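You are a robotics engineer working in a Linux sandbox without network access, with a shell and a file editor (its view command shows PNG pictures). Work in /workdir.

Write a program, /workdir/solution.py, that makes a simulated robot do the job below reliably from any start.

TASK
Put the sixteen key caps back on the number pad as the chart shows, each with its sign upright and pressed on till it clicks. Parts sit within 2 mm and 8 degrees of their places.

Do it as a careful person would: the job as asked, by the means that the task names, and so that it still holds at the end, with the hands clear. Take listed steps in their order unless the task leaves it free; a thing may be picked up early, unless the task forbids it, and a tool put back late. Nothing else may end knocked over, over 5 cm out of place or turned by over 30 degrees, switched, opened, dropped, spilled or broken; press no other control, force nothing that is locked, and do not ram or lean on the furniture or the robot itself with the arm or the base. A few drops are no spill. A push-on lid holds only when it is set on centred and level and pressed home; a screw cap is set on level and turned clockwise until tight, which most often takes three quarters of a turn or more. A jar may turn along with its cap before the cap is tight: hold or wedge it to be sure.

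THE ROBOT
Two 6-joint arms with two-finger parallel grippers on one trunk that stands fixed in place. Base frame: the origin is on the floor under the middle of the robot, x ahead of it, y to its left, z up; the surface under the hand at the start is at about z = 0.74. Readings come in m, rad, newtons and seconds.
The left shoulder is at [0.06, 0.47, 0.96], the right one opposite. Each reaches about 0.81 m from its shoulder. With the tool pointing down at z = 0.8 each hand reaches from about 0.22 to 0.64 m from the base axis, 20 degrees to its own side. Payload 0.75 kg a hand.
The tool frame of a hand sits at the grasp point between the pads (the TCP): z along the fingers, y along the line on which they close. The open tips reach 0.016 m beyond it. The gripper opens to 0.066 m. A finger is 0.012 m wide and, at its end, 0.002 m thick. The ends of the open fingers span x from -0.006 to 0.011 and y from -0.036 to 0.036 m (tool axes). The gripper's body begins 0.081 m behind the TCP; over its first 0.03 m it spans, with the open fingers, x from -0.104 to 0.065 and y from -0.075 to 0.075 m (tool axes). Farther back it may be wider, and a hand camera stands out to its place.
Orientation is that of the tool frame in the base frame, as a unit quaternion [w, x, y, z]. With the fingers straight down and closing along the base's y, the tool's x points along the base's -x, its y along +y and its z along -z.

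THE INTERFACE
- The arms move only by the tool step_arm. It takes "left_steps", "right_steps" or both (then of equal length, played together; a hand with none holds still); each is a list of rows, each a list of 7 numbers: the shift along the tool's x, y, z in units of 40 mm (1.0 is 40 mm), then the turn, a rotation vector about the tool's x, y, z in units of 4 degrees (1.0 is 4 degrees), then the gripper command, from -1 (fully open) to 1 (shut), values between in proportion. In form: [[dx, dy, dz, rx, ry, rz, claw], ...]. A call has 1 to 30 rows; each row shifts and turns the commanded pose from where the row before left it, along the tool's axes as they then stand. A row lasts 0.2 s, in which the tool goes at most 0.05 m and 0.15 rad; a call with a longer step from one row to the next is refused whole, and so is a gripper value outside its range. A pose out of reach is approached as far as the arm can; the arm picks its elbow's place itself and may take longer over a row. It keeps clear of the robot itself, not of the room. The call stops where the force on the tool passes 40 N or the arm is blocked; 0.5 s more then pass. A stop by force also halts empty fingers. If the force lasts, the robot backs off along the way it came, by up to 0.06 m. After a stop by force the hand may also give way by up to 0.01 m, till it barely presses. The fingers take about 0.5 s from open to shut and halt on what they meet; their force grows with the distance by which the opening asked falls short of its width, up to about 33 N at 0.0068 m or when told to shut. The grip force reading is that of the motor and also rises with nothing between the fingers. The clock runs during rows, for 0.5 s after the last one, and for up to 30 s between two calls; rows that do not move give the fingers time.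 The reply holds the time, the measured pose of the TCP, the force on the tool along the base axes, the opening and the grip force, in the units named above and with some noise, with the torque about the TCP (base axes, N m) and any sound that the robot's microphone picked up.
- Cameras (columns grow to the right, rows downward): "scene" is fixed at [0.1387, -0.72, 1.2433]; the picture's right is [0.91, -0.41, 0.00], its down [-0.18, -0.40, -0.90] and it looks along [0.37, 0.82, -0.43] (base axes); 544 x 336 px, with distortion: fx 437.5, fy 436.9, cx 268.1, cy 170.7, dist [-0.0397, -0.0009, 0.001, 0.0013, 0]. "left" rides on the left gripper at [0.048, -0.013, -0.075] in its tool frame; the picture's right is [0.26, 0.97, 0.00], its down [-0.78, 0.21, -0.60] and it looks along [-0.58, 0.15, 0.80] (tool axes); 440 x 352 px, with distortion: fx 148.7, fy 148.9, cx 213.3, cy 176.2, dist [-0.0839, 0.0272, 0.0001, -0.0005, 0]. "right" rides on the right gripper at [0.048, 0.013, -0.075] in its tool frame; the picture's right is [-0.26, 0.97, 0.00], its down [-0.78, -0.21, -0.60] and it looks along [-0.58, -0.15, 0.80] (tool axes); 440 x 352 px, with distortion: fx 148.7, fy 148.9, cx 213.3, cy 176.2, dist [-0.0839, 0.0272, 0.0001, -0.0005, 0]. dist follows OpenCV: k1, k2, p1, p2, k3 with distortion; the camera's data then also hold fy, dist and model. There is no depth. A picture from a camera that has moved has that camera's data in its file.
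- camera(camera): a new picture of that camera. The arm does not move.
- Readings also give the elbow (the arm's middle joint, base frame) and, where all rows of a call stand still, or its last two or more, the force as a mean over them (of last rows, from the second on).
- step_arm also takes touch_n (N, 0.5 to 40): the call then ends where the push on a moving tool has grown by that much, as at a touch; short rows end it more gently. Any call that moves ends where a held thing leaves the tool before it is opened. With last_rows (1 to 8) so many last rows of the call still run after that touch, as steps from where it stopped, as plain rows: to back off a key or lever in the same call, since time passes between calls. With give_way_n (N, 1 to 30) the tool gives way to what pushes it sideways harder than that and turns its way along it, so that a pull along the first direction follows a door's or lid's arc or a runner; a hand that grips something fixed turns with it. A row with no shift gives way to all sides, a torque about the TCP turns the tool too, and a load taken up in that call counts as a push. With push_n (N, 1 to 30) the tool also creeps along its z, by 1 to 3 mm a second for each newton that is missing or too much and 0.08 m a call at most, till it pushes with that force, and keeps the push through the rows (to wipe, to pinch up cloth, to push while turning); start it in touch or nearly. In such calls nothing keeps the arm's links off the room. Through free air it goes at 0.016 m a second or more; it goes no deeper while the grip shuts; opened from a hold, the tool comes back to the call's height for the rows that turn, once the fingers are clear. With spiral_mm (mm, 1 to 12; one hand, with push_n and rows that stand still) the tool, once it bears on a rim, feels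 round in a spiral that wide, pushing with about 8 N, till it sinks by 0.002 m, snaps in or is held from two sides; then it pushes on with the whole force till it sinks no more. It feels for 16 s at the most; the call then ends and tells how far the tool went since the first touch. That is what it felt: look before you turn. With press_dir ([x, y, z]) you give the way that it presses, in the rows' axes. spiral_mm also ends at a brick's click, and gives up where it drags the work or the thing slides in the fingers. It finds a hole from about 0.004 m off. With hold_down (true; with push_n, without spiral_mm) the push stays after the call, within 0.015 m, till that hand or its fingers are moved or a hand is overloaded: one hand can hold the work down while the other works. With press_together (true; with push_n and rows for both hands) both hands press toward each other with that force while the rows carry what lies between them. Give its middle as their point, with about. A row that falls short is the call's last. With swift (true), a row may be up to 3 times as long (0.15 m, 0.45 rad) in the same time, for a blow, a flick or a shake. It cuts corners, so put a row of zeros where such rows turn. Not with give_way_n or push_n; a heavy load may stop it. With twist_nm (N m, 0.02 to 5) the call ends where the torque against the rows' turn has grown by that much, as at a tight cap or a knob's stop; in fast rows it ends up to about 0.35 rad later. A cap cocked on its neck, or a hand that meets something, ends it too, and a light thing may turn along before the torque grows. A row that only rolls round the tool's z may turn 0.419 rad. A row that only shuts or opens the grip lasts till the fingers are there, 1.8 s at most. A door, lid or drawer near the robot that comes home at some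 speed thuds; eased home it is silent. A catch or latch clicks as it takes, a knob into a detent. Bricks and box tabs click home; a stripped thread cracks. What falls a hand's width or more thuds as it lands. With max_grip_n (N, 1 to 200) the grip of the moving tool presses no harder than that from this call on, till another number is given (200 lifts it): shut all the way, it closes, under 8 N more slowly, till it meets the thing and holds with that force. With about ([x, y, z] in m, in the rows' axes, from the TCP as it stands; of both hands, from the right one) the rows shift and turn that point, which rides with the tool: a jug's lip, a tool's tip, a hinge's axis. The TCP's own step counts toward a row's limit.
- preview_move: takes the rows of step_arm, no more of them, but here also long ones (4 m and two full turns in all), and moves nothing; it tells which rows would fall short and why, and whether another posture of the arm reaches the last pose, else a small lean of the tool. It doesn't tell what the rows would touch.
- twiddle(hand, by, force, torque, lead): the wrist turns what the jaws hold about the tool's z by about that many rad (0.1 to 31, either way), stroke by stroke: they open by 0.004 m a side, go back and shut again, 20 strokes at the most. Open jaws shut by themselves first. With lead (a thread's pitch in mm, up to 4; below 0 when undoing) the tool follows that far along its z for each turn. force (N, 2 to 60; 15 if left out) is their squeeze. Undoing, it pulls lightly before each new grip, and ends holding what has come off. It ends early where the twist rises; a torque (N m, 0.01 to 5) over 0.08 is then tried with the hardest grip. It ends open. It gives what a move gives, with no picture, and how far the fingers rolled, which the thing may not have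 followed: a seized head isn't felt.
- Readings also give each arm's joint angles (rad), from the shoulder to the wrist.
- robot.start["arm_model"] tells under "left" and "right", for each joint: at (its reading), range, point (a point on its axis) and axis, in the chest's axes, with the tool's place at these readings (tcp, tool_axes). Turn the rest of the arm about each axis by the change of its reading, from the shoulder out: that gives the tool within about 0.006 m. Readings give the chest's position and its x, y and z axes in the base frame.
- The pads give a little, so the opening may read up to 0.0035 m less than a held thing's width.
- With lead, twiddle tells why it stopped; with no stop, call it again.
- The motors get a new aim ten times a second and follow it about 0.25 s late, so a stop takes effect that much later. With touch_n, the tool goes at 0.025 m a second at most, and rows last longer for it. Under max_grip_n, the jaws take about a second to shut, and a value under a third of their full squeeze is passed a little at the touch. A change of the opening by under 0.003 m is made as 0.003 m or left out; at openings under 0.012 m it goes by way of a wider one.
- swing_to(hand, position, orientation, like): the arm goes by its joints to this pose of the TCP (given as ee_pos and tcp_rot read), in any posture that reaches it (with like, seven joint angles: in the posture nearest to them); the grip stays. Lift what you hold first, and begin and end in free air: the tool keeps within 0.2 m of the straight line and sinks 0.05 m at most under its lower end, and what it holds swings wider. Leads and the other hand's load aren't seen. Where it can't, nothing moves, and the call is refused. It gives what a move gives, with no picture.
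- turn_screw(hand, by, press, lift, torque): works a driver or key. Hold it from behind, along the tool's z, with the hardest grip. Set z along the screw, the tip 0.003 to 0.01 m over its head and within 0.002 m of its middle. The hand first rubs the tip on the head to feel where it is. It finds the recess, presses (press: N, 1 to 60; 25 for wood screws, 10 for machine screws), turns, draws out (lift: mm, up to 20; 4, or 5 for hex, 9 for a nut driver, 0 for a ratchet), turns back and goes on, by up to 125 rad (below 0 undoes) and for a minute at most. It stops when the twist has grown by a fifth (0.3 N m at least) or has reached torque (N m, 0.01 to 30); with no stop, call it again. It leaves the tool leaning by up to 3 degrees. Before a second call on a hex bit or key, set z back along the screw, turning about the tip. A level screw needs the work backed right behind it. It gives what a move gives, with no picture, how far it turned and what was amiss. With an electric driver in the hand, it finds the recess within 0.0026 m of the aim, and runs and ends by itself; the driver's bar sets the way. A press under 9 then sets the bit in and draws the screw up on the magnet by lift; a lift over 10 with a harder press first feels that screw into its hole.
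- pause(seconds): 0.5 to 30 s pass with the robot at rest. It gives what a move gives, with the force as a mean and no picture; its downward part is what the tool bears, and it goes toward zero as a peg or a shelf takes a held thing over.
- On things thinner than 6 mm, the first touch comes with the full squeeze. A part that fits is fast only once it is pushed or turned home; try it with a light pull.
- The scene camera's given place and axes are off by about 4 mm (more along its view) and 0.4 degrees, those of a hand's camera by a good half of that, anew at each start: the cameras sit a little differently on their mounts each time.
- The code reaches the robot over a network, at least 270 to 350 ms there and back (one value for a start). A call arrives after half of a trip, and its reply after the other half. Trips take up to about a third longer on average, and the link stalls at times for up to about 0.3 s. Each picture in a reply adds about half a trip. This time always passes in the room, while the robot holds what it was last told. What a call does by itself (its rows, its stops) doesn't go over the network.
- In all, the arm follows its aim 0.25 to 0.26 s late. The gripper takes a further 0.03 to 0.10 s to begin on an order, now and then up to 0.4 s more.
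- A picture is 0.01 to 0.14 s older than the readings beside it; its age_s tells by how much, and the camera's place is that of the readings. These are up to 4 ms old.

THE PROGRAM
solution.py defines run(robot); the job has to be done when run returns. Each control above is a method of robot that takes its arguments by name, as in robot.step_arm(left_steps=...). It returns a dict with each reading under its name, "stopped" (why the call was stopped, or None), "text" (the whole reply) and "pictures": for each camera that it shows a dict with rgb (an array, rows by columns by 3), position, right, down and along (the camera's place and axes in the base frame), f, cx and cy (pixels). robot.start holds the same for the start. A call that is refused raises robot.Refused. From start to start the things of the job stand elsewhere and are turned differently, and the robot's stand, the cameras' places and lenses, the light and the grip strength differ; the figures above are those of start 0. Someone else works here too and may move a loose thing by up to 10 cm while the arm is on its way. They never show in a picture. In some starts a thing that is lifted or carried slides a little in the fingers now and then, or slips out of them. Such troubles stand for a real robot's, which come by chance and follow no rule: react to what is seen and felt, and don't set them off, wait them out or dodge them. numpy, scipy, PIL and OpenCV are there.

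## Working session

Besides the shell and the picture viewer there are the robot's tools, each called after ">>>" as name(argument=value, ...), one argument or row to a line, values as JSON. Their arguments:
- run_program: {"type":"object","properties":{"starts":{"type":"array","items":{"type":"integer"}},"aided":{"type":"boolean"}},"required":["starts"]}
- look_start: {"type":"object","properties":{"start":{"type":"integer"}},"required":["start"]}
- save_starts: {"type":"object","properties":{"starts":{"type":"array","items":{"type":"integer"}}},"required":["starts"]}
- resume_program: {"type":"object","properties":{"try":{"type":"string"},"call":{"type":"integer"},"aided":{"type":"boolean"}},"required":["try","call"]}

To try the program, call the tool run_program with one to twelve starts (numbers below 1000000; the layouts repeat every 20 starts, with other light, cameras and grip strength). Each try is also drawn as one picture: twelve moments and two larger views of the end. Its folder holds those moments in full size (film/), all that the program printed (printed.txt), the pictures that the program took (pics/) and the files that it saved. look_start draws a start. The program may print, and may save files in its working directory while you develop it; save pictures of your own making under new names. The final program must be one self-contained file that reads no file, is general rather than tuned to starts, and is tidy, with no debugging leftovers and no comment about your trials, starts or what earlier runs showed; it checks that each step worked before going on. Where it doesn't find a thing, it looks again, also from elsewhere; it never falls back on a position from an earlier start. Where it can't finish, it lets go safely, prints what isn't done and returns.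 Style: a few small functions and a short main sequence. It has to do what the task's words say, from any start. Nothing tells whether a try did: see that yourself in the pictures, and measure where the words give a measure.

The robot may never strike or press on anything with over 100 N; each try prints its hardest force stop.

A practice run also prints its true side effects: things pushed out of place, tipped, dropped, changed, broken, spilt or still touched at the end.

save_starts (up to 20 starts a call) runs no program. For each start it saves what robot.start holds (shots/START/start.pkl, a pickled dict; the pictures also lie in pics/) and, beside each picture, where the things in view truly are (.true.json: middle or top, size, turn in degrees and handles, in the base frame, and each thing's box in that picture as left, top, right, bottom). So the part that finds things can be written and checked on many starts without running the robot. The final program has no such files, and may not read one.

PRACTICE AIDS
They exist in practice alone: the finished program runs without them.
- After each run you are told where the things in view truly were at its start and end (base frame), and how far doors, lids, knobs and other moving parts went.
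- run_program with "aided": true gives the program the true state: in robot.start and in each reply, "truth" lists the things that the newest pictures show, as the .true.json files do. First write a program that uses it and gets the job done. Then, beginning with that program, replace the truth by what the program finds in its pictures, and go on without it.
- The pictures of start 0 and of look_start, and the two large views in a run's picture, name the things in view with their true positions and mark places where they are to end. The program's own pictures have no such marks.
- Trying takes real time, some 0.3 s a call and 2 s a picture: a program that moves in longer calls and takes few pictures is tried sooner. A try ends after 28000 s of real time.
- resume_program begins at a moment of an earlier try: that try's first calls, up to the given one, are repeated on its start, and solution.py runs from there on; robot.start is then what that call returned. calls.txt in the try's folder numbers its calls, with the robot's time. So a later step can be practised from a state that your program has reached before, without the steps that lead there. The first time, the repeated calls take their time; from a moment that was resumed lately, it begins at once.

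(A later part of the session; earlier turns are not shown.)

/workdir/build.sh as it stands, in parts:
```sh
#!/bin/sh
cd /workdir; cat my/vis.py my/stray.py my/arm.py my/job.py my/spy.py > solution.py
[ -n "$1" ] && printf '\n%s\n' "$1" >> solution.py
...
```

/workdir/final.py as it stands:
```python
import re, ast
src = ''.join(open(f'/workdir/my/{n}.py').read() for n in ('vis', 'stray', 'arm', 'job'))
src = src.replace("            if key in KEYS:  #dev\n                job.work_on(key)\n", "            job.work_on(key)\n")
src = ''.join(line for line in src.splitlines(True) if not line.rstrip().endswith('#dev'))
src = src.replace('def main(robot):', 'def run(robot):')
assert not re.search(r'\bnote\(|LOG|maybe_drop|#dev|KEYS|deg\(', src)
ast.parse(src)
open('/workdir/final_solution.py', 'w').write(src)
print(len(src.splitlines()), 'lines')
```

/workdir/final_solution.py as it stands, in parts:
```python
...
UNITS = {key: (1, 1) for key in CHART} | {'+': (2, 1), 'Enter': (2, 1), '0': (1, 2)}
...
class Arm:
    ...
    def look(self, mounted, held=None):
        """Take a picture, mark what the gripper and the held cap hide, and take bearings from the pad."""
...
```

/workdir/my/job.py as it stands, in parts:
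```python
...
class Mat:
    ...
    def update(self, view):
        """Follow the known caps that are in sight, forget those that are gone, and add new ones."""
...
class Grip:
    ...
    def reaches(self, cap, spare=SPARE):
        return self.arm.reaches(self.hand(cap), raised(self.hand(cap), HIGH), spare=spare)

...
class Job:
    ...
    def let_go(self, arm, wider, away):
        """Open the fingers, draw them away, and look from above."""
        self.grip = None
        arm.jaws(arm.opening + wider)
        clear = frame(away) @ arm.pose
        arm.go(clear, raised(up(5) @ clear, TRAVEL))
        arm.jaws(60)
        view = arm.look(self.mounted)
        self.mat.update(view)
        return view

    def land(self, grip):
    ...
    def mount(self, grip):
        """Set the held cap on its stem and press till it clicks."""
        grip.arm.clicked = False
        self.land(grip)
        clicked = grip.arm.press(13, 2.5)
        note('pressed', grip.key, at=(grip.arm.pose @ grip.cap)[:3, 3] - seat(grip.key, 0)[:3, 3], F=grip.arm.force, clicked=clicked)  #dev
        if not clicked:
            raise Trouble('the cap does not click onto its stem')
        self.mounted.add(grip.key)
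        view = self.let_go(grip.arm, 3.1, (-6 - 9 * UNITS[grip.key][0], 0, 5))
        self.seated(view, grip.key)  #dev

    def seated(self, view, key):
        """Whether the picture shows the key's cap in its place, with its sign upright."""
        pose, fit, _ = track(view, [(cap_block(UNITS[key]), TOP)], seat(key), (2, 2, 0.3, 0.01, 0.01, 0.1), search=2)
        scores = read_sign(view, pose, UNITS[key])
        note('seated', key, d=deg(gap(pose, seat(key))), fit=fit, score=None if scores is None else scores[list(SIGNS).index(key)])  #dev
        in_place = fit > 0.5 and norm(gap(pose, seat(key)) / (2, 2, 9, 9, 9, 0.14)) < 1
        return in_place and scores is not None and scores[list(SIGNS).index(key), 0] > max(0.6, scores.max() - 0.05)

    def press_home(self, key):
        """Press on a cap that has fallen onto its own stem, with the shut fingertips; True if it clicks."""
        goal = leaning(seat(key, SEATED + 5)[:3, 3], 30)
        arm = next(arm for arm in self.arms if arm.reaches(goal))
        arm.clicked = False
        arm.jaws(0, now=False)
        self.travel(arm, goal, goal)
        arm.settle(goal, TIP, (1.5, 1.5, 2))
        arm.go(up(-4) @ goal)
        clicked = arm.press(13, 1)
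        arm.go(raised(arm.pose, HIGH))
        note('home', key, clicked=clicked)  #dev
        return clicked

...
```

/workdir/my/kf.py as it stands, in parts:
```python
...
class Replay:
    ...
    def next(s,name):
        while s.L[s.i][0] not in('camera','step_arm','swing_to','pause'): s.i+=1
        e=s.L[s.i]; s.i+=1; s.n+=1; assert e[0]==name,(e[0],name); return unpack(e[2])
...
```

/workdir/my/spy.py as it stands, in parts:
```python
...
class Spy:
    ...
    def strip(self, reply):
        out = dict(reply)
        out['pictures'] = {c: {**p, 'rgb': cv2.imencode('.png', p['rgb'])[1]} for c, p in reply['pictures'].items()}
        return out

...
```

>>> run_program(
  starts=[55,56,57,58,59,60,61,62,63,64,65,66],
)

```text
start 55: the program ran to its end; ended at 798 s after 426 calls; force stops 0; side effects: none; picture: runs/033_start55/film.png
truly, at the start (base frame, m): key cap middle [0.582, 0.093, 0.753], turned -94.0 degrees; key cap middle [0.52, -0.192, 0.753], turned -85.0 degrees; key cap middle [0.452, 0.038, 0.753], turned -77.0 degrees; key cap middle [0.455, 0.092, 0.753], turned -85.0 degrees; key cap middle [0.454, -0.247, 0.753], turned -81.0 degrees; key cap middle [0.522, 0.143, 0.753], turned -85.0 degrees; key cap middle [0.521, 0.042, 0.753], turned -93.0 degrees; key cap middle [0.587, -0.191, 0.753], turned -100.0 degrees; key cap middle [0.452, 0.145, 0.753], turned -79.0 degrees; key cap middle [0.517, -0.247, 0.753], turned -94.0 degrees; key cap middle [0.457, -0.194, 0.753], turned -86.0 degrees; key cap middle [0.523, -0.142, 0.753], turned -79.0 degrees; key cap middle [0.453, -0.141, 0.753], turned -80.0 degrees; key cap middle [0.518, 0.096, 0.753], turned -90.0 degrees; key cap middle [0.584, 0.043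, 0.753], turned -91.0 degrees; key cap middle [0.586, -0.142, 0.753], turned -96.0 degrees
truly, at the end (base frame, m): key cap middle [0.56, -0.038, 0.773], turned -91.0 degrees; key cap middle [0.56, -0.058, 0.773], turned -89.0 degrees; key cap middle [0.56, -0.077, 0.773], turned -89.0 degrees; key cap middle [0.531, -0.077, 0.773], turned -90.0 degrees; key cap middle [0.541, -0.019, 0.773], turned -87.0 degrees; key cap middle [0.541, -0.038, 0.773], turned -91.0 degrees; key cap middle [0.541, -0.057, 0.773], turned -89.0 degrees; key cap middle [0.522, -0.019, 0.773], turned -90.0 degrees; key cap middle [0.522, -0.038, 0.773], turned -90.0 degrees; key cap middle [0.522, -0.057, 0.773], turned -88.0 degrees; key cap middle [0.503, -0.019, 0.773], turned -90.0 degrees; key cap middle [0.503, -0.038, 0.773], turned -88.0 degrees; key cap middle [0.503, -0.057, 0.773], turned -90.0 degrees; key cap middle [0.484, -0.029, 0.773], turned -90.0 degrees; key cap middle [0.484, -0.057, 0.773], turned -89.0 degrees; key cap middle [0.493, -0.077, 0.773], turned -89.0 degrees
Key *: the cap has shifted in the fingers
All sixteen caps have clicked on.
real 1750 cpu 64

start 56: the program ran to its end; ended at 790 s after 429 calls; force stops 0; side effects: none; picture: runs/033_start56/film.png
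truly, at the start (base frame, m): key cap middle [0.582, 0.093, 0.753], turned -94.0 degrees; key cap middle [0.52, -0.192, 0.753], turned -85.0 degrees; key cap middle [0.452, 0.038, 0.753], turned -77.0 degrees; key cap middle [0.455, 0.092, 0.753], turned -85.0 degrees; key cap middle [0.454, -0.246, 0.753], turned -81.0 degrees; key cap middle [0.522, 0.143, 0.753], turned -85.0 degrees; key cap middle [0.521, 0.042, 0.753], turned -93.0 degrees; key cap middle [0.587, -0.191, 0.753], turned -100.0 degrees; key cap middle [0.452, 0.145, 0.753], turned -79.0 degrees; key cap middle [0.517, -0.247, 0.753], turned -94.0 degrees; key cap middle [0.457, -0.194, 0.753], turned -86.0 degrees; key cap middle [0.523, -0.142, 0.753], turned -79.0 degrees; key cap middle [0.453, -0.141, 0.753], turned -80.0 degrees; key cap middle [0.517, 0.096, 0.753], turned -90.0 degrees; key cap middle [0.584, 0.043, 0.753], turned -91.0 degrees; key cap middle [0.586, -0.142, 0.753], turned -96.0 degrees
truly, at the end (base frame, m): key cap middle [0.559, -0.04, 0.773], turned -90.0 degrees; key cap middle [0.559, -0.059, 0.773], turned -90.0 degrees; key cap middle [0.559, -0.078, 0.773], turned -90.0 degrees; key cap middle [0.53, -0.078, 0.773], turned -90.0 degrees; key cap middle [0.539, -0.021, 0.773], turned -90.0 degrees; key cap middle [0.539, -0.04, 0.773], turned -89.0 degrees; key cap middle [0.539, -0.059, 0.773], turned -90.0 degrees; key cap middle [0.52, -0.021, 0.773], turned -90.0 degrees; key cap middle [0.52, -0.04, 0.773], turned -90.0 degrees; key cap middle [0.52, -0.059, 0.773], turned -90.0 degrees; key cap middle [0.501, -0.021, 0.773], turned -90.0 degrees; key cap middle [0.501, -0.04, 0.773], turned -90.0 degrees; key cap middle [0.501, -0.059, 0.773],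 turned -90.0 degrees; key cap middle [0.482, -0.03, 0.773], turned -90.0 degrees; key cap middle [0.482, -0.059, 0.773], turned -90.0 degrees; key cap middle [0.492, -0.078, 0.773], turned -90.0 degrees
All sixteen caps have clicked on.
real 1753 cpu 64

start 57: the program ran to its end; ended at 739 s after 429 calls; force stops 0; side effects: none; picture: runs/033_start57/film.png
truly, at the start (base frame, m): key cap middle [0.582, 0.093, 0.753], turned -94.0 degrees; key cap middle [0.52, -0.192, 0.753], turned -85.0 degrees; key cap middle [0.452, 0.038, 0.753], turned -77.0 degrees; key cap middle [0.455, 0.092, 0.753], turned -85.0 degrees; key cap middle [0.454, -0.247, 0.753], turned -81.0 degrees; key cap middle [0.522, 0.143, 0.753], turned -85.0 degrees; key cap middle [0.521, 0.042, 0.753], turned -93.0 degrees; key cap middle [0.587, -0.191, 0.753], turned -100.0 degrees; key cap middle [0.452, 0.145, 0.753], turned -79.0 degrees; key cap middle [0.517, -0.247, 0.753], turned -94.0 degrees; key cap middle [0.457, -0.194, 0.753], turned -86.0 degrees; key cap middle [0.523, -0.142, 0.753], turned -79.0 degrees; key cap middle [0.453, -0.141, 0.753], turned -80.0 degrees; key cap middle [0.518, 0.096, 0.753], turned -90.0 degrees; key cap middle [0.584, 0.043, 0.753], turned -91.0 degrees; key cap middle [0.586, -0.142, 0.753], turned -96.0 degrees
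truly, at the end (base frame, m): key cap middle [0.558, -0.04, 0.773], turned -90.0 degrees; key cap middle [0.558, -0.059, 0.773], turned -90.0 degrees; key cap middle [0.558, -0.078, 0.773], turned -90.0 degrees; key cap middle [0.53, -0.078, 0.773], turned -90.0 degrees; key cap middle [0.539, -0.021, 0.773], turned -90.0 degrees; key cap middle [0.539, -0.04, 0.773], turned -90.0 degrees; key cap middle [0.539, -0.059, 0.773], turned -90.0 degrees; key cap middle [0.52, -0.021, 0.773], turned -89.0 degrees; key cap middle [0.52, -0.04, 0.773], turned -90.0 degrees; key cap middle [0.52, -0.059, 0.773], turned -90.0 degrees; key cap middle [0.501, -0.021, 0.773], turned -91.0 degrees; key cap middle [0.501, -0.04, 0.773], turned -91.0 degrees; key cap middle [0.501, -0.059, 0.773], turned -90.0 degrees; key cap middle [0.482, -0.031, 0.773], turned -90.0 degrees; key cap middle [0.482, -0.059, 0.773], turned -90.0 degrees; key cap middle [0.492, -0.078, 0.773], turned -90.0 degrees
All sixteen caps have clicked on.
real 1682 cpu 59

start 58: the program ran to its end; ended at 765 s after 407 calls; force stops 0; side effects: none; picture: runs/033_start58/film.png
truly, at the start (base frame, m): key cap middle [0.582, 0.093, 0.753], turned -94.0 degrees; key cap middle [0.52, -0.192, 0.753], turned -85.0 degrees; key cap middle [0.452, 0.038, 0.753], turned -77.0 degrees; key cap middle [0.455, 0.092, 0.753], turned -85.0 degrees; key cap middle [0.454, -0.246, 0.753], turned -81.0 degrees; key cap middle [0.522, 0.143, 0.753], turned -85.0 degrees; key cap middle [0.521, 0.042, 0.753], turned -93.0 degrees; key cap middle [0.587, -0.191, 0.753], turned -100.0 degrees; key cap middle [0.452, 0.145, 0.753], turned -79.0 degrees; key cap middle [0.517, -0.247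, 0.753], turned -94.0 degrees; key cap middle [0.457, -0.194, 0.753], turned -86.0 degrees; key cap middle [0.523, -0.142, 0.753], turned -79.0 degrees; key cap middle [0.453, -0.141, 0.753], turned -80.0 degrees; key cap middle [0.517, 0.096, 0.753], turned -90.0 degrees; key cap middle [0.584, 0.043, 0.753], turned -91.0 degrees; key cap middle [0.586, -0.142, 0.753], turned -96.0 degrees
truly, at the end (base frame, m): key cap middle [0.559, -0.039, 0.773], turned -90.0 degrees; key cap middle [0.559, -0.058, 0.773], turned -89.0 degrees; key cap middle [0.559, -0.077, 0.773], turned -88.0 degrees; key cap middle [0.53, -0.077, 0.773], turned -90.0 degrees; key cap middle [0.54, -0.02, 0.773], turned -91.0 degrees; key cap middle [0.54, -0.039, 0.773], turned -90.0 degrees; key cap middle [0.54, -0.058, 0.773], turned -90.0 degrees; key cap middle [0.521, -0.02, 0.773], turned -89.0 degrees; key cap middle [0.521, -0.039, 0.773], turned -90.0 degrees; key cap middle [0.521, -0.058, 0.773], turned -90.0 degrees; key cap middle [0.502, -0.02, 0.773], turned -89.0 degrees; key cap middle [0.502, -0.039, 0.773], turned -90.0 degrees; key cap middle [0.502, -0.058, 0.773], turned -89.0 degrees; key cap middle [0.483, -0.03, 0.773], turned -90.0 degrees; key cap middle [0.483, -0.058, 0.773], turned -89.0 degrees; key cap middle [0.492, -0.078, 0.773], turned -89.0 degrees
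All sixteen caps have clicked on.
real 1703 cpu 61

start 59: the program ran to its end; ended at 826 s after 449 calls; force stops 0; side effects: none; picture: runs/033_start59/film.png
truly, at the start (base frame, m): key cap middle [0.582, 0.093, 0.753], turned -94.0 degrees; key cap middle [0.52, -0.192, 0.753], turned -85.0 degrees; key cap middle [0.452, 0.038, 0.753], turned -77.0 degrees; key cap middle [0.455, 0.092, 0.753], turned -85.0 degrees; key cap middle [0.454, -0.247, 0.753], turned -81.0 degrees; key cap middle [0.522, 0.143, 0.753], turned -85.0 degrees; key cap middle [0.521, 0.042, 0.753], turned -93.0 degrees; key cap middle [0.587, -0.191, 0.753], turned -100.0 degrees; key cap middle [0.452, 0.145, 0.753], turned -79.0 degrees; key cap middle [0.517, -0.247, 0.753], turned -94.0 degrees; key cap middle [0.457, -0.194, 0.753], turned -86.0 degrees; key cap middle [0.523, -0.142, 0.753], turned -79.0 degrees; key cap middle [0.453, -0.141, 0.753], turned -80.0 degrees; key cap middle [0.518, 0.096, 0.753], turned -90.0 degrees; key cap middle [0.584, 0.043, 0.753], turned -91.0 degrees; key cap middle [0.586, -0.142, 0.753], turned -96.0 degrees
truly, at the end (base frame, m): key cap middle [0.56, -0.038, 0.773], turned -91.0 degrees; key cap middle [0.56, -0.057, 0.773], turned -89.0 degrees; key cap middle [0.56, -0.077, 0.773], turned -90.0 degrees; key cap middle [0.531, -0.076, 0.773], turned -90.0 degrees; key cap middle [0.541, -0.019, 0.773], turned -90.0 degrees; key cap middle [0.541, -0.038, 0.773], turned -90.0 degrees; key cap middle [0.541, -0.057, 0.773], turned -91.0 degrees; key cap middle [0.522, -0.019, 0.773], turned -91.0 degrees; key cap middle [0.522, -0.038, 0.773], turned -90.0 degrees; key cap middle [0.522, -0.057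, 0.773], turned -90.0 degrees; key cap middle [0.503, -0.019, 0.773], turned -90.0 degrees; key cap middle [0.503, -0.038, 0.773], turned -90.0 degrees; key cap middle [0.503, -0.057, 0.773], turned -89.0 degrees; key cap middle [0.484, -0.029, 0.773], turned -90.0 degrees; key cap middle [0.483, -0.057, 0.773], turned -90.0 degrees; key cap middle [0.493, -0.076, 0.773], turned -90.0 degrees
Key 8: the cap does not click onto its stem
All sixteen caps have clicked on.
real 1848 cpu 61

start 60: the program ran to its end; ended at 763 s after 435 calls; force stops 0; side effects: none; picture: runs/033_start60/film.png
truly, at the start (base frame, m): key cap middle [0.582, 0.093, 0.753], turned -94.0 degrees; key cap middle [0.52, -0.192, 0.753], turned -85.0 degrees; key cap middle [0.452, 0.038, 0.753], turned -77.0 degrees; key cap middle [0.455, 0.092, 0.753], turned -85.0 degrees; key cap middle [0.454, -0.247, 0.753], turned -81.0 degrees; key cap middle [0.522, 0.143, 0.753], turned -85.0 degrees; key cap middle [0.521, 0.042, 0.753], turned -93.0 degrees; key cap middle [0.587, -0.191, 0.753], turned -100.0 degrees; key cap middle [0.452, 0.145, 0.753], turned -79.0 degrees; key cap middle [0.517, -0.247, 0.753], turned -94.0 degrees; key cap middle [0.457, -0.194, 0.753], turned -86.0 degrees; key cap middle [0.523, -0.142, 0.753], turned -79.0 degrees; key cap middle [0.453, -0.141, 0.753], turned -80.0 degrees; key cap middle [0.518, 0.096, 0.753], turned -90.0 degrees; key cap middle [0.584, 0.043, 0.753], turned -91.0 degrees; key cap middle [0.586, -0.142, 0.753], turned -96.0 degrees
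truly, at the end (base frame, m): key cap middle [0.559, -0.039, 0.773], turned -88.0 degrees; key cap middle [0.559, -0.058, 0.773], turned -90.0 degrees; key cap middle [0.559, -0.077, 0.773], turned -90.0 degrees; key cap middle [0.53, -0.077, 0.773], turned -89.0 degrees; key cap middle [0.54, -0.02, 0.773], turned -89.0 degrees; key cap middle [0.54, -0.039, 0.773], turned -90.0 degrees; key cap middle [0.54, -0.058, 0.773], turned -90.0 degrees; key cap middle [0.521, -0.02, 0.773], turned -90.0 degrees; key cap middle [0.521, -0.039, 0.773], turned -90.0 degrees; key cap middle [0.521, -0.058, 0.773], turned -89.0 degrees; key cap middle [0.502, -0.02, 0.773], turned -89.0 degrees; key cap middle [0.502, -0.039, 0.773], turned -89.0 degrees; key cap middle [0.502, -0.058, 0.773], turned -90.0 degrees; key cap middle [0.483, -0.03, 0.773], turned -91.0 degrees; key cap middle [0.483, -0.058, 0.773], turned -90.0 degrees; key cap middle [0.492, -0.077, 0.773], turned -89.0 degrees
All sixteen caps have clicked on.
real 1749 cpu 61

start 61: the program ran to its end; ended at 763 s after 417 calls; force stops 0; side effects: none; picture: runs/033_start61/film.png
truly, at the start (base frame, m): key cap middle [0.582, 0.093, 0.753], turned -94.0 degrees; key cap middle [0.52, -0.192, 0.753], turned -85.0 degrees; key cap middle [0.452, 0.038, 0.753], turned -77.0 degrees; key cap middle [0.455, 0.092, 0.753], turned -85.0 degrees; key cap middle [0.454, -0.247, 0.753], turned -81.0 degrees; key cap middle [0.522, 0.143, 0.753], turned -85.0 degrees; key cap middle [0.521, 0.042, 0.753], turned -93.0 degrees; key cap middle [0.587, -0.191, 0.753], turned -100.0 degrees; key cap middle [0.452, 0.145, 0.753], turned -79.0 degrees; key cap middle [0.517, -0.247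, 0.753], turned -94.0 degrees; key cap middle [0.457, -0.194, 0.753], turned -86.0 degrees; key cap middle [0.523, -0.142, 0.753], turned -79.0 degrees; key cap middle [0.453, -0.141, 0.753], turned -80.0 degrees; key cap middle [0.518, 0.096, 0.753], turned -90.0 degrees; key cap middle [0.584, 0.043, 0.753], turned -91.0 degrees; key cap middle [0.586, -0.142, 0.753], turned -96.0 degrees
truly, at the end (base frame, m): key cap middle [0.56, -0.038, 0.773], turned -90.0 degrees; key cap middle [0.56, -0.057, 0.773], turned -89.0 degrees; key cap middle [0.56, -0.076, 0.773], turned -90.0 degrees; key cap middle [0.531, -0.076, 0.773], turned -90.0 degrees; key cap middle [0.541, -0.019, 0.773], turned -90.0 degrees; key cap middle [0.541, -0.038, 0.773], turned -90.0 degrees; key cap middle [0.541, -0.057, 0.773], turned -90.0 degrees; key cap middle [0.522, -0.019, 0.773], turned -87.0 degrees; key cap middle [0.522, -0.038, 0.773], turned -90.0 degrees; key cap middle [0.522, -0.057, 0.773], turned -89.0 degrees; key cap middle [0.503, -0.019, 0.773], turned -90.0 degrees; key cap middle [0.503, -0.038, 0.773], turned -90.0 degrees; key cap middle [0.503, -0.057, 0.773], turned -91.0 degrees; key cap middle [0.484, -0.028, 0.773], turned -90.0 degrees; key cap middle [0.484, -0.057, 0.773], turned -89.0 degrees; key cap middle [0.493, -0.076, 0.773], turned -89.0 degrees
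All sixteen caps have clicked on.
real 1716 cpu 59

start 62: the program ran to its end; ended at 868 s after 459 calls; force stops 0; side effects: none; picture: runs/033_start62/film.png
truly, at the start (base frame, m): key cap middle [0.582, 0.093, 0.753], turned -94.0 degrees; key cap middle [0.52, -0.192, 0.753], turned -85.0 degrees; key cap middle [0.452, 0.038, 0.753], turned -77.0 degrees; key cap middle [0.455, 0.092, 0.753], turned -85.0 degrees; key cap middle [0.454, -0.247, 0.753], turned -81.0 degrees; key cap middle [0.522, 0.143, 0.753], turned -85.0 degrees; key cap middle [0.521, 0.042, 0.753], turned -93.0 degrees; key cap middle [0.587, -0.191, 0.753], turned -100.0 degrees; key cap middle [0.452, 0.145, 0.753], turned -79.0 degrees; key cap middle [0.517, -0.247, 0.753], turned -94.0 degrees; key cap middle [0.457, -0.194, 0.753], turned -86.0 degrees; key cap middle [0.523, -0.142, 0.753], turned -79.0 degrees; key cap middle [0.453, -0.141, 0.753], turned -80.0 degrees; key cap middle [0.518, 0.096, 0.753], turned -90.0 degrees; key cap middle [0.584, 0.043, 0.753], turned -91.0 degrees; key cap middle [0.586, -0.142, 0.753], turned -96.0 degrees
truly, at the end (base frame, m): key cap middle [0.558, -0.04, 0.773], turned -89.0 degrees; key cap middle [0.558, -0.059, 0.773], turned -90.0 degrees; key cap middle [0.558, -0.078, 0.773], turned -89.0 degrees; key cap middle [0.53, -0.078, 0.773], turned -91.0 degrees; key cap middle [0.539, -0.021, 0.773], turned -89.0 degrees; key cap middle [0.539, -0.04, 0.773], turned -91.0 degrees; key cap middle [0.539, -0.059, 0.773], turned -89.0 degrees; key cap middle [0.52, -0.021, 0.773], turned -90.0 degrees; key cap middle [0.52, -0.04, 0.773], turned -89.0 degrees; key cap middle [0.52, -0.059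, 0.773], turned -90.0 degrees; key cap middle [0.501, -0.021, 0.773], turned -90.0 degrees; key cap middle [0.501, -0.04, 0.773], turned -90.0 degrees; key cap middle [0.501, -0.059, 0.773], turned -89.0 degrees; key cap middle [0.482, -0.031, 0.773], turned -89.0 degrees; key cap middle [0.482, -0.059, 0.773], turned -90.0 degrees; key cap middle [0.492, -0.078, 0.773], turned -90.0 degrees
All sixteen caps have clicked on.
real 1866 cpu 61

start 63: the program ran to its end; ended at 786 s after 420 calls; force stops 0; side effects: none; picture: runs/033_start63/film.png
truly, at the start (base frame, m): key cap middle [0.582, 0.093, 0.753], turned -94.0 degrees; key cap middle [0.52, -0.192, 0.753], turned -85.0 degrees; key cap middle [0.452, 0.038, 0.753], turned -77.0 degrees; key cap middle [0.455, 0.092, 0.753], turned -85.0 degrees; key cap middle [0.454, -0.247, 0.753], turned -81.0 degrees; key cap middle [0.522, 0.143, 0.753], turned -85.0 degrees; key cap middle [0.521, 0.042, 0.753], turned -93.0 degrees; key cap middle [0.587, -0.191, 0.753], turned -100.0 degrees; key cap middle [0.452, 0.145, 0.753], turned -79.0 degrees; key cap middle [0.517, -0.247, 0.753], turned -94.0 degrees; key cap middle [0.457, -0.194, 0.753], turned -86.0 degrees; key cap middle [0.523, -0.142, 0.753], turned -79.0 degrees; key cap middle [0.453, -0.141, 0.753], turned -80.0 degrees; key cap middle [0.518, 0.096, 0.753], turned -90.0 degrees; key cap middle [0.584, 0.043, 0.753], turned -91.0 degrees; key cap middle [0.586, -0.142, 0.753], turned -96.0 degrees
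truly, at the end (base frame, m): key cap middle [0.559, -0.039, 0.773], turned -90.0 degrees; key cap middle [0.559, -0.058, 0.773], turned -90.0 degrees; key cap middle [0.559, -0.077, 0.773], turned -90.0 degrees; key cap middle [0.531, -0.077, 0.773], turned -91.0 degrees; key cap middle [0.54, -0.019, 0.773], turned -90.0 degrees; key cap middle [0.54, -0.038, 0.773], turned -91.0 degrees; key cap middle [0.54, -0.058, 0.773], turned -90.0 degrees; key cap middle [0.521, -0.019, 0.773], turned -90.0 degrees; key cap middle [0.521, -0.038, 0.773], turned -91.0 degrees; key cap middle [0.521, -0.058, 0.773], turned -90.0 degrees; key cap middle [0.502, -0.019, 0.773], turned -90.0 degrees; key cap middle [0.502, -0.038, 0.773], turned -90.0 degrees; key cap middle [0.502, -0.057, 0.773], turned -88.0 degrees; key cap middle [0.483, -0.029, 0.773], turned -90.0 degrees; key cap middle [0.483, -0.057, 0.773], turned -87.0 degrees; key cap middle [0.493, -0.077, 0.773], turned -89.0 degrees
All sixteen caps have clicked on.
real 1800 cpu 59

start 64: the program ran to its end; ended at 767 s after 402 calls; force stops 0; side effects: none; picture: runs/033_start64/film.png
truly, at the start (base frame, m): key cap middle [0.582, 0.093, 0.753], turned -94.0 degrees; key cap middle [0.52, -0.192, 0.753], turned -85.0 degrees; key cap middle [0.452, 0.038, 0.753], turned -77.0 degrees; key cap middle [0.455, 0.092, 0.753], turned -85.0 degrees; key cap middle [0.454, -0.247, 0.753], turned -81.0 degrees; key cap middle [0.522, 0.143, 0.753], turned -85.0 degrees; key cap middle [0.521, 0.042, 0.753], turned -93.0 degrees; key cap middle [0.587, -0.191, 0.753], turned -100.0 degrees; key cap middle [0.452, 0.145, 0.753], turned -79.0 degrees; key cap middle [0.517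, -0.247, 0.753], turned -94.0 degrees; key cap middle [0.457, -0.194, 0.753], turned -86.0 degrees; key cap middle [0.523, -0.142, 0.753], turned -79.0 degrees; key cap middle [0.453, -0.141, 0.753], turned -80.0 degrees; key cap middle [0.518, 0.096, 0.753], turned -90.0 degrees; key cap middle [0.584, 0.043, 0.753], turned -91.0 degrees; key cap middle [0.586, -0.142, 0.753], turned -96.0 degrees
truly, at the end (base frame, m): key cap middle [0.559, -0.039, 0.773], turned -90.0 degrees; key cap middle [0.559, -0.058, 0.773], turned -90.0 degrees; key cap middle [0.559, -0.077, 0.773], turned -90.0 degrees; key cap middle [0.53, -0.077, 0.773], turned -89.0 degrees; key cap middle [0.54, -0.02, 0.773], turned -90.0 degrees; key cap middle [0.54, -0.039, 0.773], turned -90.0 degrees; key cap middle [0.54, -0.058, 0.773], turned -90.0 degrees; key cap middle [0.521, -0.02, 0.773], turned -90.0 degrees; key cap middle [0.521, -0.039, 0.773], turned -90.0 degrees; key cap middle [0.521, -0.058, 0.773], turned -90.0 degrees; key cap middle [0.502, -0.02, 0.773], turned -89.0 degrees; key cap middle [0.502, -0.039, 0.773], turned -88.0 degrees; key cap middle [0.502, -0.058, 0.773], turned -90.0 degrees; key cap middle [0.483, -0.03, 0.773], turned -89.0 degrees; key cap middle [0.483, -0.058, 0.773], turned -90.0 degrees; key cap middle [0.492, -0.077, 0.773], turned -90.0 degrees
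All sixteen caps have clicked on.
real 1702 cpu 58

start 65: the program ran to its end; ended at 761 s after 422 calls; force stops 0; side effects: none; picture: runs/033_start65/film.png
truly, at the start (base frame, m): key cap middle [0.582, 0.093, 0.753], turned -94.0 degrees; key cap middle [0.52, -0.192, 0.753], turned -85.0 degrees; key cap middle [0.452, 0.038, 0.753], turned -77.0 degrees; key cap middle [0.455, 0.092, 0.753], turned -85.0 degrees; key cap middle [0.454, -0.247, 0.753], turned -81.0 degrees; key cap middle [0.522, 0.143, 0.753], turned -85.0 degrees; key cap middle [0.521, 0.042, 0.753], turned -93.0 degrees; key cap middle [0.587, -0.191, 0.753], turned -100.0 degrees; key cap middle [0.452, 0.145, 0.753], turned -79.0 degrees; key cap middle [0.517, -0.247, 0.753], turned -94.0 degrees; key cap middle [0.457, -0.194, 0.753], turned -86.0 degrees; key cap middle [0.523, -0.142, 0.753], turned -79.0 degrees; key cap middle [0.453, -0.141, 0.753], turned -80.0 degrees; key cap middle [0.518, 0.096, 0.753], turned -90.0 degrees; key cap middle [0.584, 0.043, 0.753], turned -91.0 degrees; key cap middle [0.586, -0.142, 0.753], turned -96.0 degrees
truly, at the end (base frame, m): key cap middle [0.559, -0.039, 0.773], turned -90.0 degrees; key cap middle [0.559, -0.058, 0.773], turned -90.0 degrees; key cap middle [0.559, -0.077, 0.773], turned -90.0 degrees; key cap middle [0.53, -0.077, 0.773], turned -90.0 degrees; key cap middle [0.54, -0.02, 0.773], turned -89.0 degrees; key cap middle [0.54, -0.039, 0.773], turned -91.0 degrees; key cap middle [0.54, -0.058, 0.773], turned -90.0 degrees; key cap middle [0.521, -0.02, 0.773], turned -90.0 degrees; key cap middle [0.521, -0.039, 0.773], turned -90.0 degrees; key cap middle [0.521, -0.058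, 0.773], turned -90.0 degrees; key cap middle [0.502, -0.02, 0.773], turned -90.0 degrees; key cap middle [0.502, -0.039, 0.773], turned -89.0 degrees; key cap middle [0.502, -0.058, 0.773], turned -90.0 degrees; key cap middle [0.483, -0.03, 0.773], turned -90.0 degrees; key cap middle [0.483, -0.058, 0.773], turned -90.0 degrees; key cap middle [0.492, -0.077, 0.773], turned -90.0 degrees
All sixteen caps have clicked on.
real 1717 cpu 61

start 66: the program ran to its end; ended at 767 s after 430 calls; force stops 0; side effects: none; picture: runs/033_start66/film.png
truly, at the start (base frame, m): key cap middle [0.582, 0.093, 0.753], turned -94.0 degrees; key cap middle [0.52, -0.192, 0.753], turned -85.0 degrees; key cap middle [0.452, 0.038, 0.753], turned -77.0 degrees; key cap middle [0.455, 0.092, 0.753], turned -85.0 degrees; key cap middle [0.454, -0.247, 0.753], turned -81.0 degrees; key cap middle [0.522, 0.143, 0.753], turned -85.0 degrees; key cap middle [0.521, 0.042, 0.753], turned -93.0 degrees; key cap middle [0.587, -0.191, 0.753], turned -100.0 degrees; key cap middle [0.452, 0.145, 0.753], turned -79.0 degrees; key cap middle [0.517, -0.247, 0.753], turned -94.0 degrees; key cap middle [0.457, -0.194, 0.753], turned -86.0 degrees; key cap middle [0.523, -0.142, 0.753], turned -79.0 degrees; key cap middle [0.453, -0.141, 0.753], turned -80.0 degrees; key cap middle [0.518, 0.096, 0.753], turned -90.0 degrees; key cap middle [0.584, 0.043, 0.753], turned -91.0 degrees; key cap middle [0.586, -0.142, 0.753], turned -96.0 degrees
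truly, at the end (base frame, m): key cap middle [0.559, -0.039, 0.773], turned -90.0 degrees; key cap middle [0.559, -0.058, 0.773], turned -89.0 degrees; key cap middle [0.559, -0.077, 0.773], turned -89.0 degrees; key cap middle [0.53, -0.077, 0.773], turned -90.0 degrees; key cap middle [0.54, -0.02, 0.773], turned -91.0 degrees; key cap middle [0.54, -0.039, 0.773], turned -90.0 degrees; key cap middle [0.54, -0.058, 0.773], turned -90.0 degrees; key cap middle [0.521, -0.02, 0.773], turned -90.0 degrees; key cap middle [0.521, -0.039, 0.773], turned -90.0 degrees; key cap middle [0.521, -0.058, 0.773], turned -89.0 degrees; key cap middle [0.502, -0.02, 0.773], turned -88.0 degrees; key cap middle [0.502, -0.039, 0.773], turned -87.0 degrees; key cap middle [0.502, -0.058, 0.773], turned -90.0 degrees; key cap middle [0.483, -0.029, 0.773], turned -90.0 degrees; key cap middle [0.483, -0.058, 0.773], turned -90.0 degrees; key cap middle [0.492, -0.077, 0.773], turned -89.0 degrees
All sixteen caps have clicked on.
real 1748 cpu 61
```

```bash
cd /workdir; python - <<'E'
s=open('my/job.py').read()
old="""        view = self.let_go(grip.arm, 3.1, (-6 - 9 * UNITS[grip.key][0], 0, 5))
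        self.seated(view, grip.key)  #dev
"""
new="""        self.let_go(grip.arm, 3.1, (-6 - 9 * UNITS[grip.key][0], 0, 5))
"""
assert old in s; s=s.replace(old,new)
old="""        view = arm.look(self.mounted)
        self.mat.update(view)
        return view
"""
new="""        self.mat.update(arm.look(self.mounted))
"""
assert old in s; s=s.replace(old,new)
old="arm = next(arm for arm in self.arms if arm.reaches(goal))"
new="arm = max(self.arms, key=lambda arm: arm.reaches(goal))"
assert old in s; s=s.replace(old,new)
open('my/job.py','w').write(s)
E
python final.py; cat > my/lint.py <<'E'
import ast,re,collections
src=open('/workdir/final_solution.py').read(); tree=ast.parse(src)
loads=collections.Counter(n.id for n in ast.walk(tree) if isinstance(n,ast.Name) and isinstance(n.ctx,ast.Load))
attrs=collections.Counter(n.attr for n in ast.walk(tree) if isinstance(n,ast.Attribute) and isinstance(n.ctx,ast.Load))
for n in ast.walk(tree):
    if isinstance(n,ast.FunctionDef):
        L={x.id for x in ast.walk(n) if isinstance(x,ast.Name) and isinstance(x.ctx,ast.Load)}
        S={x.id for x in ast.walk(n) if isinstance(x,ast.Name) and isinstance(x.ctx,ast.Store)}|{a.arg for a in n.args.args}
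        u=S-L-{'_','self'}
        if u: print('unused local',n.name,u)
        if not loads[n.name] and not attrs[n.name] and not n.name.startswith('__'): print('unused def',n.name)
        ln=n.end_lineno-n.lineno+1
        if ln>22: print('long',n.name,ln)
    if isinstance(n,ast.Attribute) and isinstance(n.ctx,ast.Store) and not attrs[n.attr]: print('unused attr',n.attr)
for n in tree.body:
    if isinstance(n,ast.Assign):
        for x in ast.walk(n):
            if isinstance(x,ast.Name) and isinstance(x.ctx,ast.Store) and x.id.isupper() and not loads[x.id]: print('unused const',x.id)
print('widths',sorted(collections.Counter(min(len(l)//10*10,170) for l in src.splitlines() if len(l)>=120).items()))
for i,l in enumerate(src.splitlines(),1):
    if len(l)>135: print(i,len(l),l.strip()[:170])
E
python my/lint.py; grep -n '#' final_solution.py | cut -c1-170
```

```text
1283 lines
long track 28
long misfit 26
long stray_grip 25
unused def run
widths [(120, 28), (130, 18), (140, 6), (150, 1)]
277 140 rates = np.array([((view.pixels(moved(pose @ nudge, points)) - at) * normal).sum(1) * 1e3 for nudge in nudges] + [np.ones(len(at))])
370 146 scores = cv2.resize(cv2.matchTemplate(image, sign, cv2.TM_CCOEFF_NORMED, mask=around), None, fx=3, fy=3, interpolation=cv2.INTER_CUBIC).max(1)
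442 155 seen, around = (sample(clue, view.pixels(moved(inv(view.place), where)), cv2.INTER_LINEAR) for where in (points, middles[:, None] + self.ring))
453 137 return rating / len(self.clues) - 1.5 * (middles[:, 2] - ground.max(1) - CAP_HEIGHT / 2).clip(0) - 3 * abs(states[:, 2]), middles
459 141 tried = np.c_[tried[:, :3] + steps[:, :3], (Rotation.from_rotvec(steps[:, 3:]) * Rotation.from_rotvec(tried[:, 3:])).as_rotvec()]
585 147 self.joints = joints + np.linalg.solve(jacobian.T * weights @ jacobian + np.eye(6) / 0.0008 ** 2, jacobian.T @ (weights * gap(read, pose)))
812 141 if all(sum(other.units) != sum(units) for other in rivals) and cap.follow(view) and all(cap.fit > other.fit for other in rivals):
845 137 return {keys[k]: self.caps[c] for c, k in pairs if merits[c, k] > (0.3 if whole else max(0.7, self.caps[c].scores.max() - 0.06))}
892 137 return next((self.width + spare for spare in (14, 9, 5) if obstacles.room(self.hand(cap), self.width + spare) > spare / 5), None)
930 142 for axis, lean, roll, skew in itertools.product([*cap[:3, :3].T, *-cap[:3, :3].T], (35, 45, 25, 12), (0, -15, 15, -28, 28), (0, -13, 13)):
16:# The chart: each key's row and column, the keys of double length, and the signs as strokes in tenths of a mm.
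40:# Sizes of the parts.
45:TICKET_MIDDLE, TICKET_SIZE, TICKET_HEIGHT = (130.5, 179), (3, 90), 44  # the card that is fixed upright on the mat
47:# How a block's edges show in a picture: its outline in one of four ways, its top's rim, both, or not at all.
52:# In the tool frame: the fingertips' lowest corner, and hulls round one half of the shut gripper.
60:# ---------------------------------------------------------------- geometry
153:# ---------------------------------------------------------------- pictures
380:# ---------------------------------------------------------------- a cap that lies askew
382:TONES = np.array([(0.3, 0.5, 0.2), (1.5, -1.5, 0), (1, 1, -2)])  # lightness, redness and yellowness, from log colours
383:UNLIKE = 0.5  # tones that differ by this much are wholly unlike
384:FARTHEST = 115  # no cap is sought beyond this x, where the chart stands
503:# ---------------------------------------------------------------- the arms
505:POSTURE = np.array([0.8, 0.7, 1.3, -0.4, 0.8, -2.1])  # joints of a hand that leans forward with its camera ahead
506:STIFFNESS = np.array([100, 280, 200, 50, 90, 10])  # N m per rad
507:READY = np.array([3, 12, 2.5, 6, 8, 8]) / 1000  # how readily each joint makes a small correction, rad
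508:SPARE = 0.06  # how far the joints stay short of their upper limits, rad
509:TABLE = 745  # rough height of the mat in the base frame
510:TRAVEL, HIGH = 44, 60  # height of the fingertips between places, and while a cap may lie on top of others
511:DRIFT = np.array([0.001] * 6 + [0.3, 0.3, 0.3, 0.002])  # how far the joints' zeros and the pad's place wander between looks
512:SHARPEST = np.array([0.15, 0.15, 0.3, 0.004, 0.004, 0.002])  # the most that one picture tells about the pad's pose
770:# ---------------------------------------------------------------- the loose caps
772:LEGIBLE = 0.65  # a sign that is read with a lower score may be a cap's blank side
848:# ---------------------------------------------------------------- grips
850:SHALLOW, DEEP = 3.4, 5.5  # how far the fingertips reach down a cap's sides, to mount it and to move it on the mat
922:        holds = grip.width < PITCH or abs(skew) <= 8  # a long cap slides out if it is squeezed end to end and askew
954:# ---------------------------------------------------------------- the job
956:GENTLE, FIRM = 8, 200  # squeeze to carry a cap, whose sides taper, and to press it on; N
957:LIKELY, CERTAIN = 4, 20  # ratings of a lost cap's pose that will do after a whole search, and at once
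958:ORDER = sorted(SIGNS, key=lambda key: (np.ceil(CHART[key][0]), CHART[key][1]))  # far rows first, each from the left
```

```bash
cd /workdir; cp final_solution.py /tmp/before.py; awk 'length>125 && !/#dev/ {print FILENAME":"FNR": "$0}' my/vis.py my/stray.py my/arm.py my/job.py
```

```text
my/vis.py:150:                         block((3.85, side * (opening / 2 + 0.93)), 0, 16, (9.85, 1.86))[4:]]), GREY_ON_WOOD) for side in (1, -1)]
my/vis.py:165:         self.layers = {BRIGHT: g, DARK: -g, RED: r - g, GREY_ON_WOOD: b - 2 * r, TOP: np.maximum(r, g), CAP: np.maximum(r, g)}
my/vis.py:173:         bent = np.stack([x * gain + 2 * p1 * x * y + p2 * (r2 + 2 * x * x), y * gain + 2 * p2 * x * y + p1 * (r2 + 2 * y * y)], -1)
my/vis.py:277:         rates = np.array([((view.pixels(moved(pose @ nudge, points)) - at) * normal).sum(1) * 1e3 for nudge in nudges] + [np.ones(len(at))])
my/vis.py:332:             yield frame((*at, CAP_HEIGHT), (0, 0, turn)), (1, 1) if sizes.max() < 31 else (2, 1) if sizes[0] > sizes[1] else (1, 2)
my/vis.py:349:     dots = np.concatenate([np.linspace(a, b, round(abs(b - a) * 8), endpoint=False) for line in lines for a, b in zip(line, line[1:])])
my/vis.py:371:     scores = cv2.resize(cv2.matchTemplate(image, sign, cv2.TM_CCOEFF_NORMED, mask=around), None, fx=3, fy=3, interpolation=cv2.INTER_CUBIC).max(1)
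my/stray.py:20:             view.paint(labels, corners[i, FACES[face]], int(6 * (parts[i][1] if parts[i][1] in (DARK, RED) else 6 + i) + face), 1)
my/stray.py:48:         self.ring = (norm(quads[5, 0]) + 4) * np.array([(np.cos(angle), np.sin(angle), 0) for angle in np.arange(20) * np.pi / 10])
my/stray.py:65:             seen, around = (sample(clue, view.pixels(moved(inv(view.place), where)), cv2.INTER_LINEAR) for where in (points, middles[:, None] + self.ring))
my/stray.py:76:         return rating / len(self.clues) - 1.5 * (middles[:, 2] - ground.max(1) - CAP_HEIGHT / 2).clip(0) - 3 * abs(states[:, 2]), middles
my/stray.py:82:             tried = np.c_[tried[:, :3] + steps[:, :3], (Rotation.from_rotvec(steps[:, 3:]) * Rotation.from_rotvec(tried[:, 3:])).as_rotvec()]
my/stray.py:119:         states = self.improve(np.vstack([states, np.c_[states[:, :3], upturned.as_rotvec()]]), np.geomspace(0.8, 0.06, 12), rng)
my/arm.py:28:         self.axes, self.points = axes / norm(axes, axis=1, keepdims=True), moved(chest, np.array(model['point'])[self.used] * 1000)
my/arm.py:30:         self.rest_pose = chest @ frame(np.array(model['tcp']) * 1000, Rotation.from_matrix(np.array(model['tool_axes']).T).as_matrix())
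my/arm.py:85:         self.joints = joints + np.linalg.solve(jacobian.T * weights @ jacobian + np.eye(6) / 0.0008 ** 2, jacobian.T @ (weights * gap(read, pose)))
my/arm.py:117:         self.move(self.robot.swing_to, may_stop, hand=self.side, position=(goal[:3, 3] / 1000).tolist(), orientation=[w, x, y, z],
my/arm.py:264:             fits = [track(view, finger_blocks(self.opening), guess, (3, 3, 3, 0.003, 0.003, 0.003), search=8) for guess in guesses]
my/job.py:46:             if all(sum(other.units) != sum(units) for other in rivals) and cap.follow(view) and all(cap.fit > other.fit for other in rivals):
my/job.py:76:         merits = np.array([[self.merits(cap, key).max() for key in keys] for cap in self.caps]).reshape(len(self.caps), len(keys))
my/job.py:79:         return {keys[k]: self.caps[c] for c, k in pairs if merits[c, k] > (0.3 if whole else max(0.7, self.caps[c].scores.max() - 0.06))}
my/job.py:86: SPOTS = [(-85, y) for y in (25, 0, 50, -25, 75, -50, -75)] + [(x, y) for y in (-90, 90, -130, 130, -170) for x in (-35, 35, -85, 0)]
my/job.py:126:         return next((self.width + spare for spare in (14, 9, 5) if obstacles.room(self.hand(cap), self.width + spare) > spare / 5), None)
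my/job.py:139:         for resting, yaw, at in itertools.product(map(self.resting, (-40, -25, 0, 25)), sorted(range(-180, 180, 20), key=abs), spots):
my/job.py:142:                 if spot[2, 2] > 0.55 or self.arm.reaches(leaning((*at, 5), 30, np.degrees(np.arctan2(-spot[1, 2], -spot[0, 2])))):
my/job.py:164:     for axis, lean, roll, skew in itertools.product([*cap[:3, :3].T, *-cap[:3, :3].T], (35, 45, 25, 12), (0, -15, 15, -28, 28), (0, -13, 13)):
my/job.py:172:         merit = 1.5 * Grip(arm, key, inv(hand) @ aimed).resting()[2, 2] - 6 * norm(swivel) - abs(lean - 33) / 30 - abs(roll) / 40
my/job.py:195: PATCHES = [(0, 0), (-40, -130), (-40, 130), (-130, 0), (70, -120), (70, 120), (90, 0), (0, -230), (0, 230), (-140, -160), (-140, 160)]
my/job.py:420:         """Look at a place from several sides for a cap that is not accounted for. Gives a rating, the pictures and its pose."""
my/job.py:422:         views = list(itertools.islice(filter(None, (self.peek(*np.add(centre, offset), centre[1] > 75) for offset in offsets)), 4))
my/job.py:427:         known = [(moved(self.cap_of(other).pose, cap_block(UNITS[other])), CAP) for other in self.missing if self.stands(other)]
```

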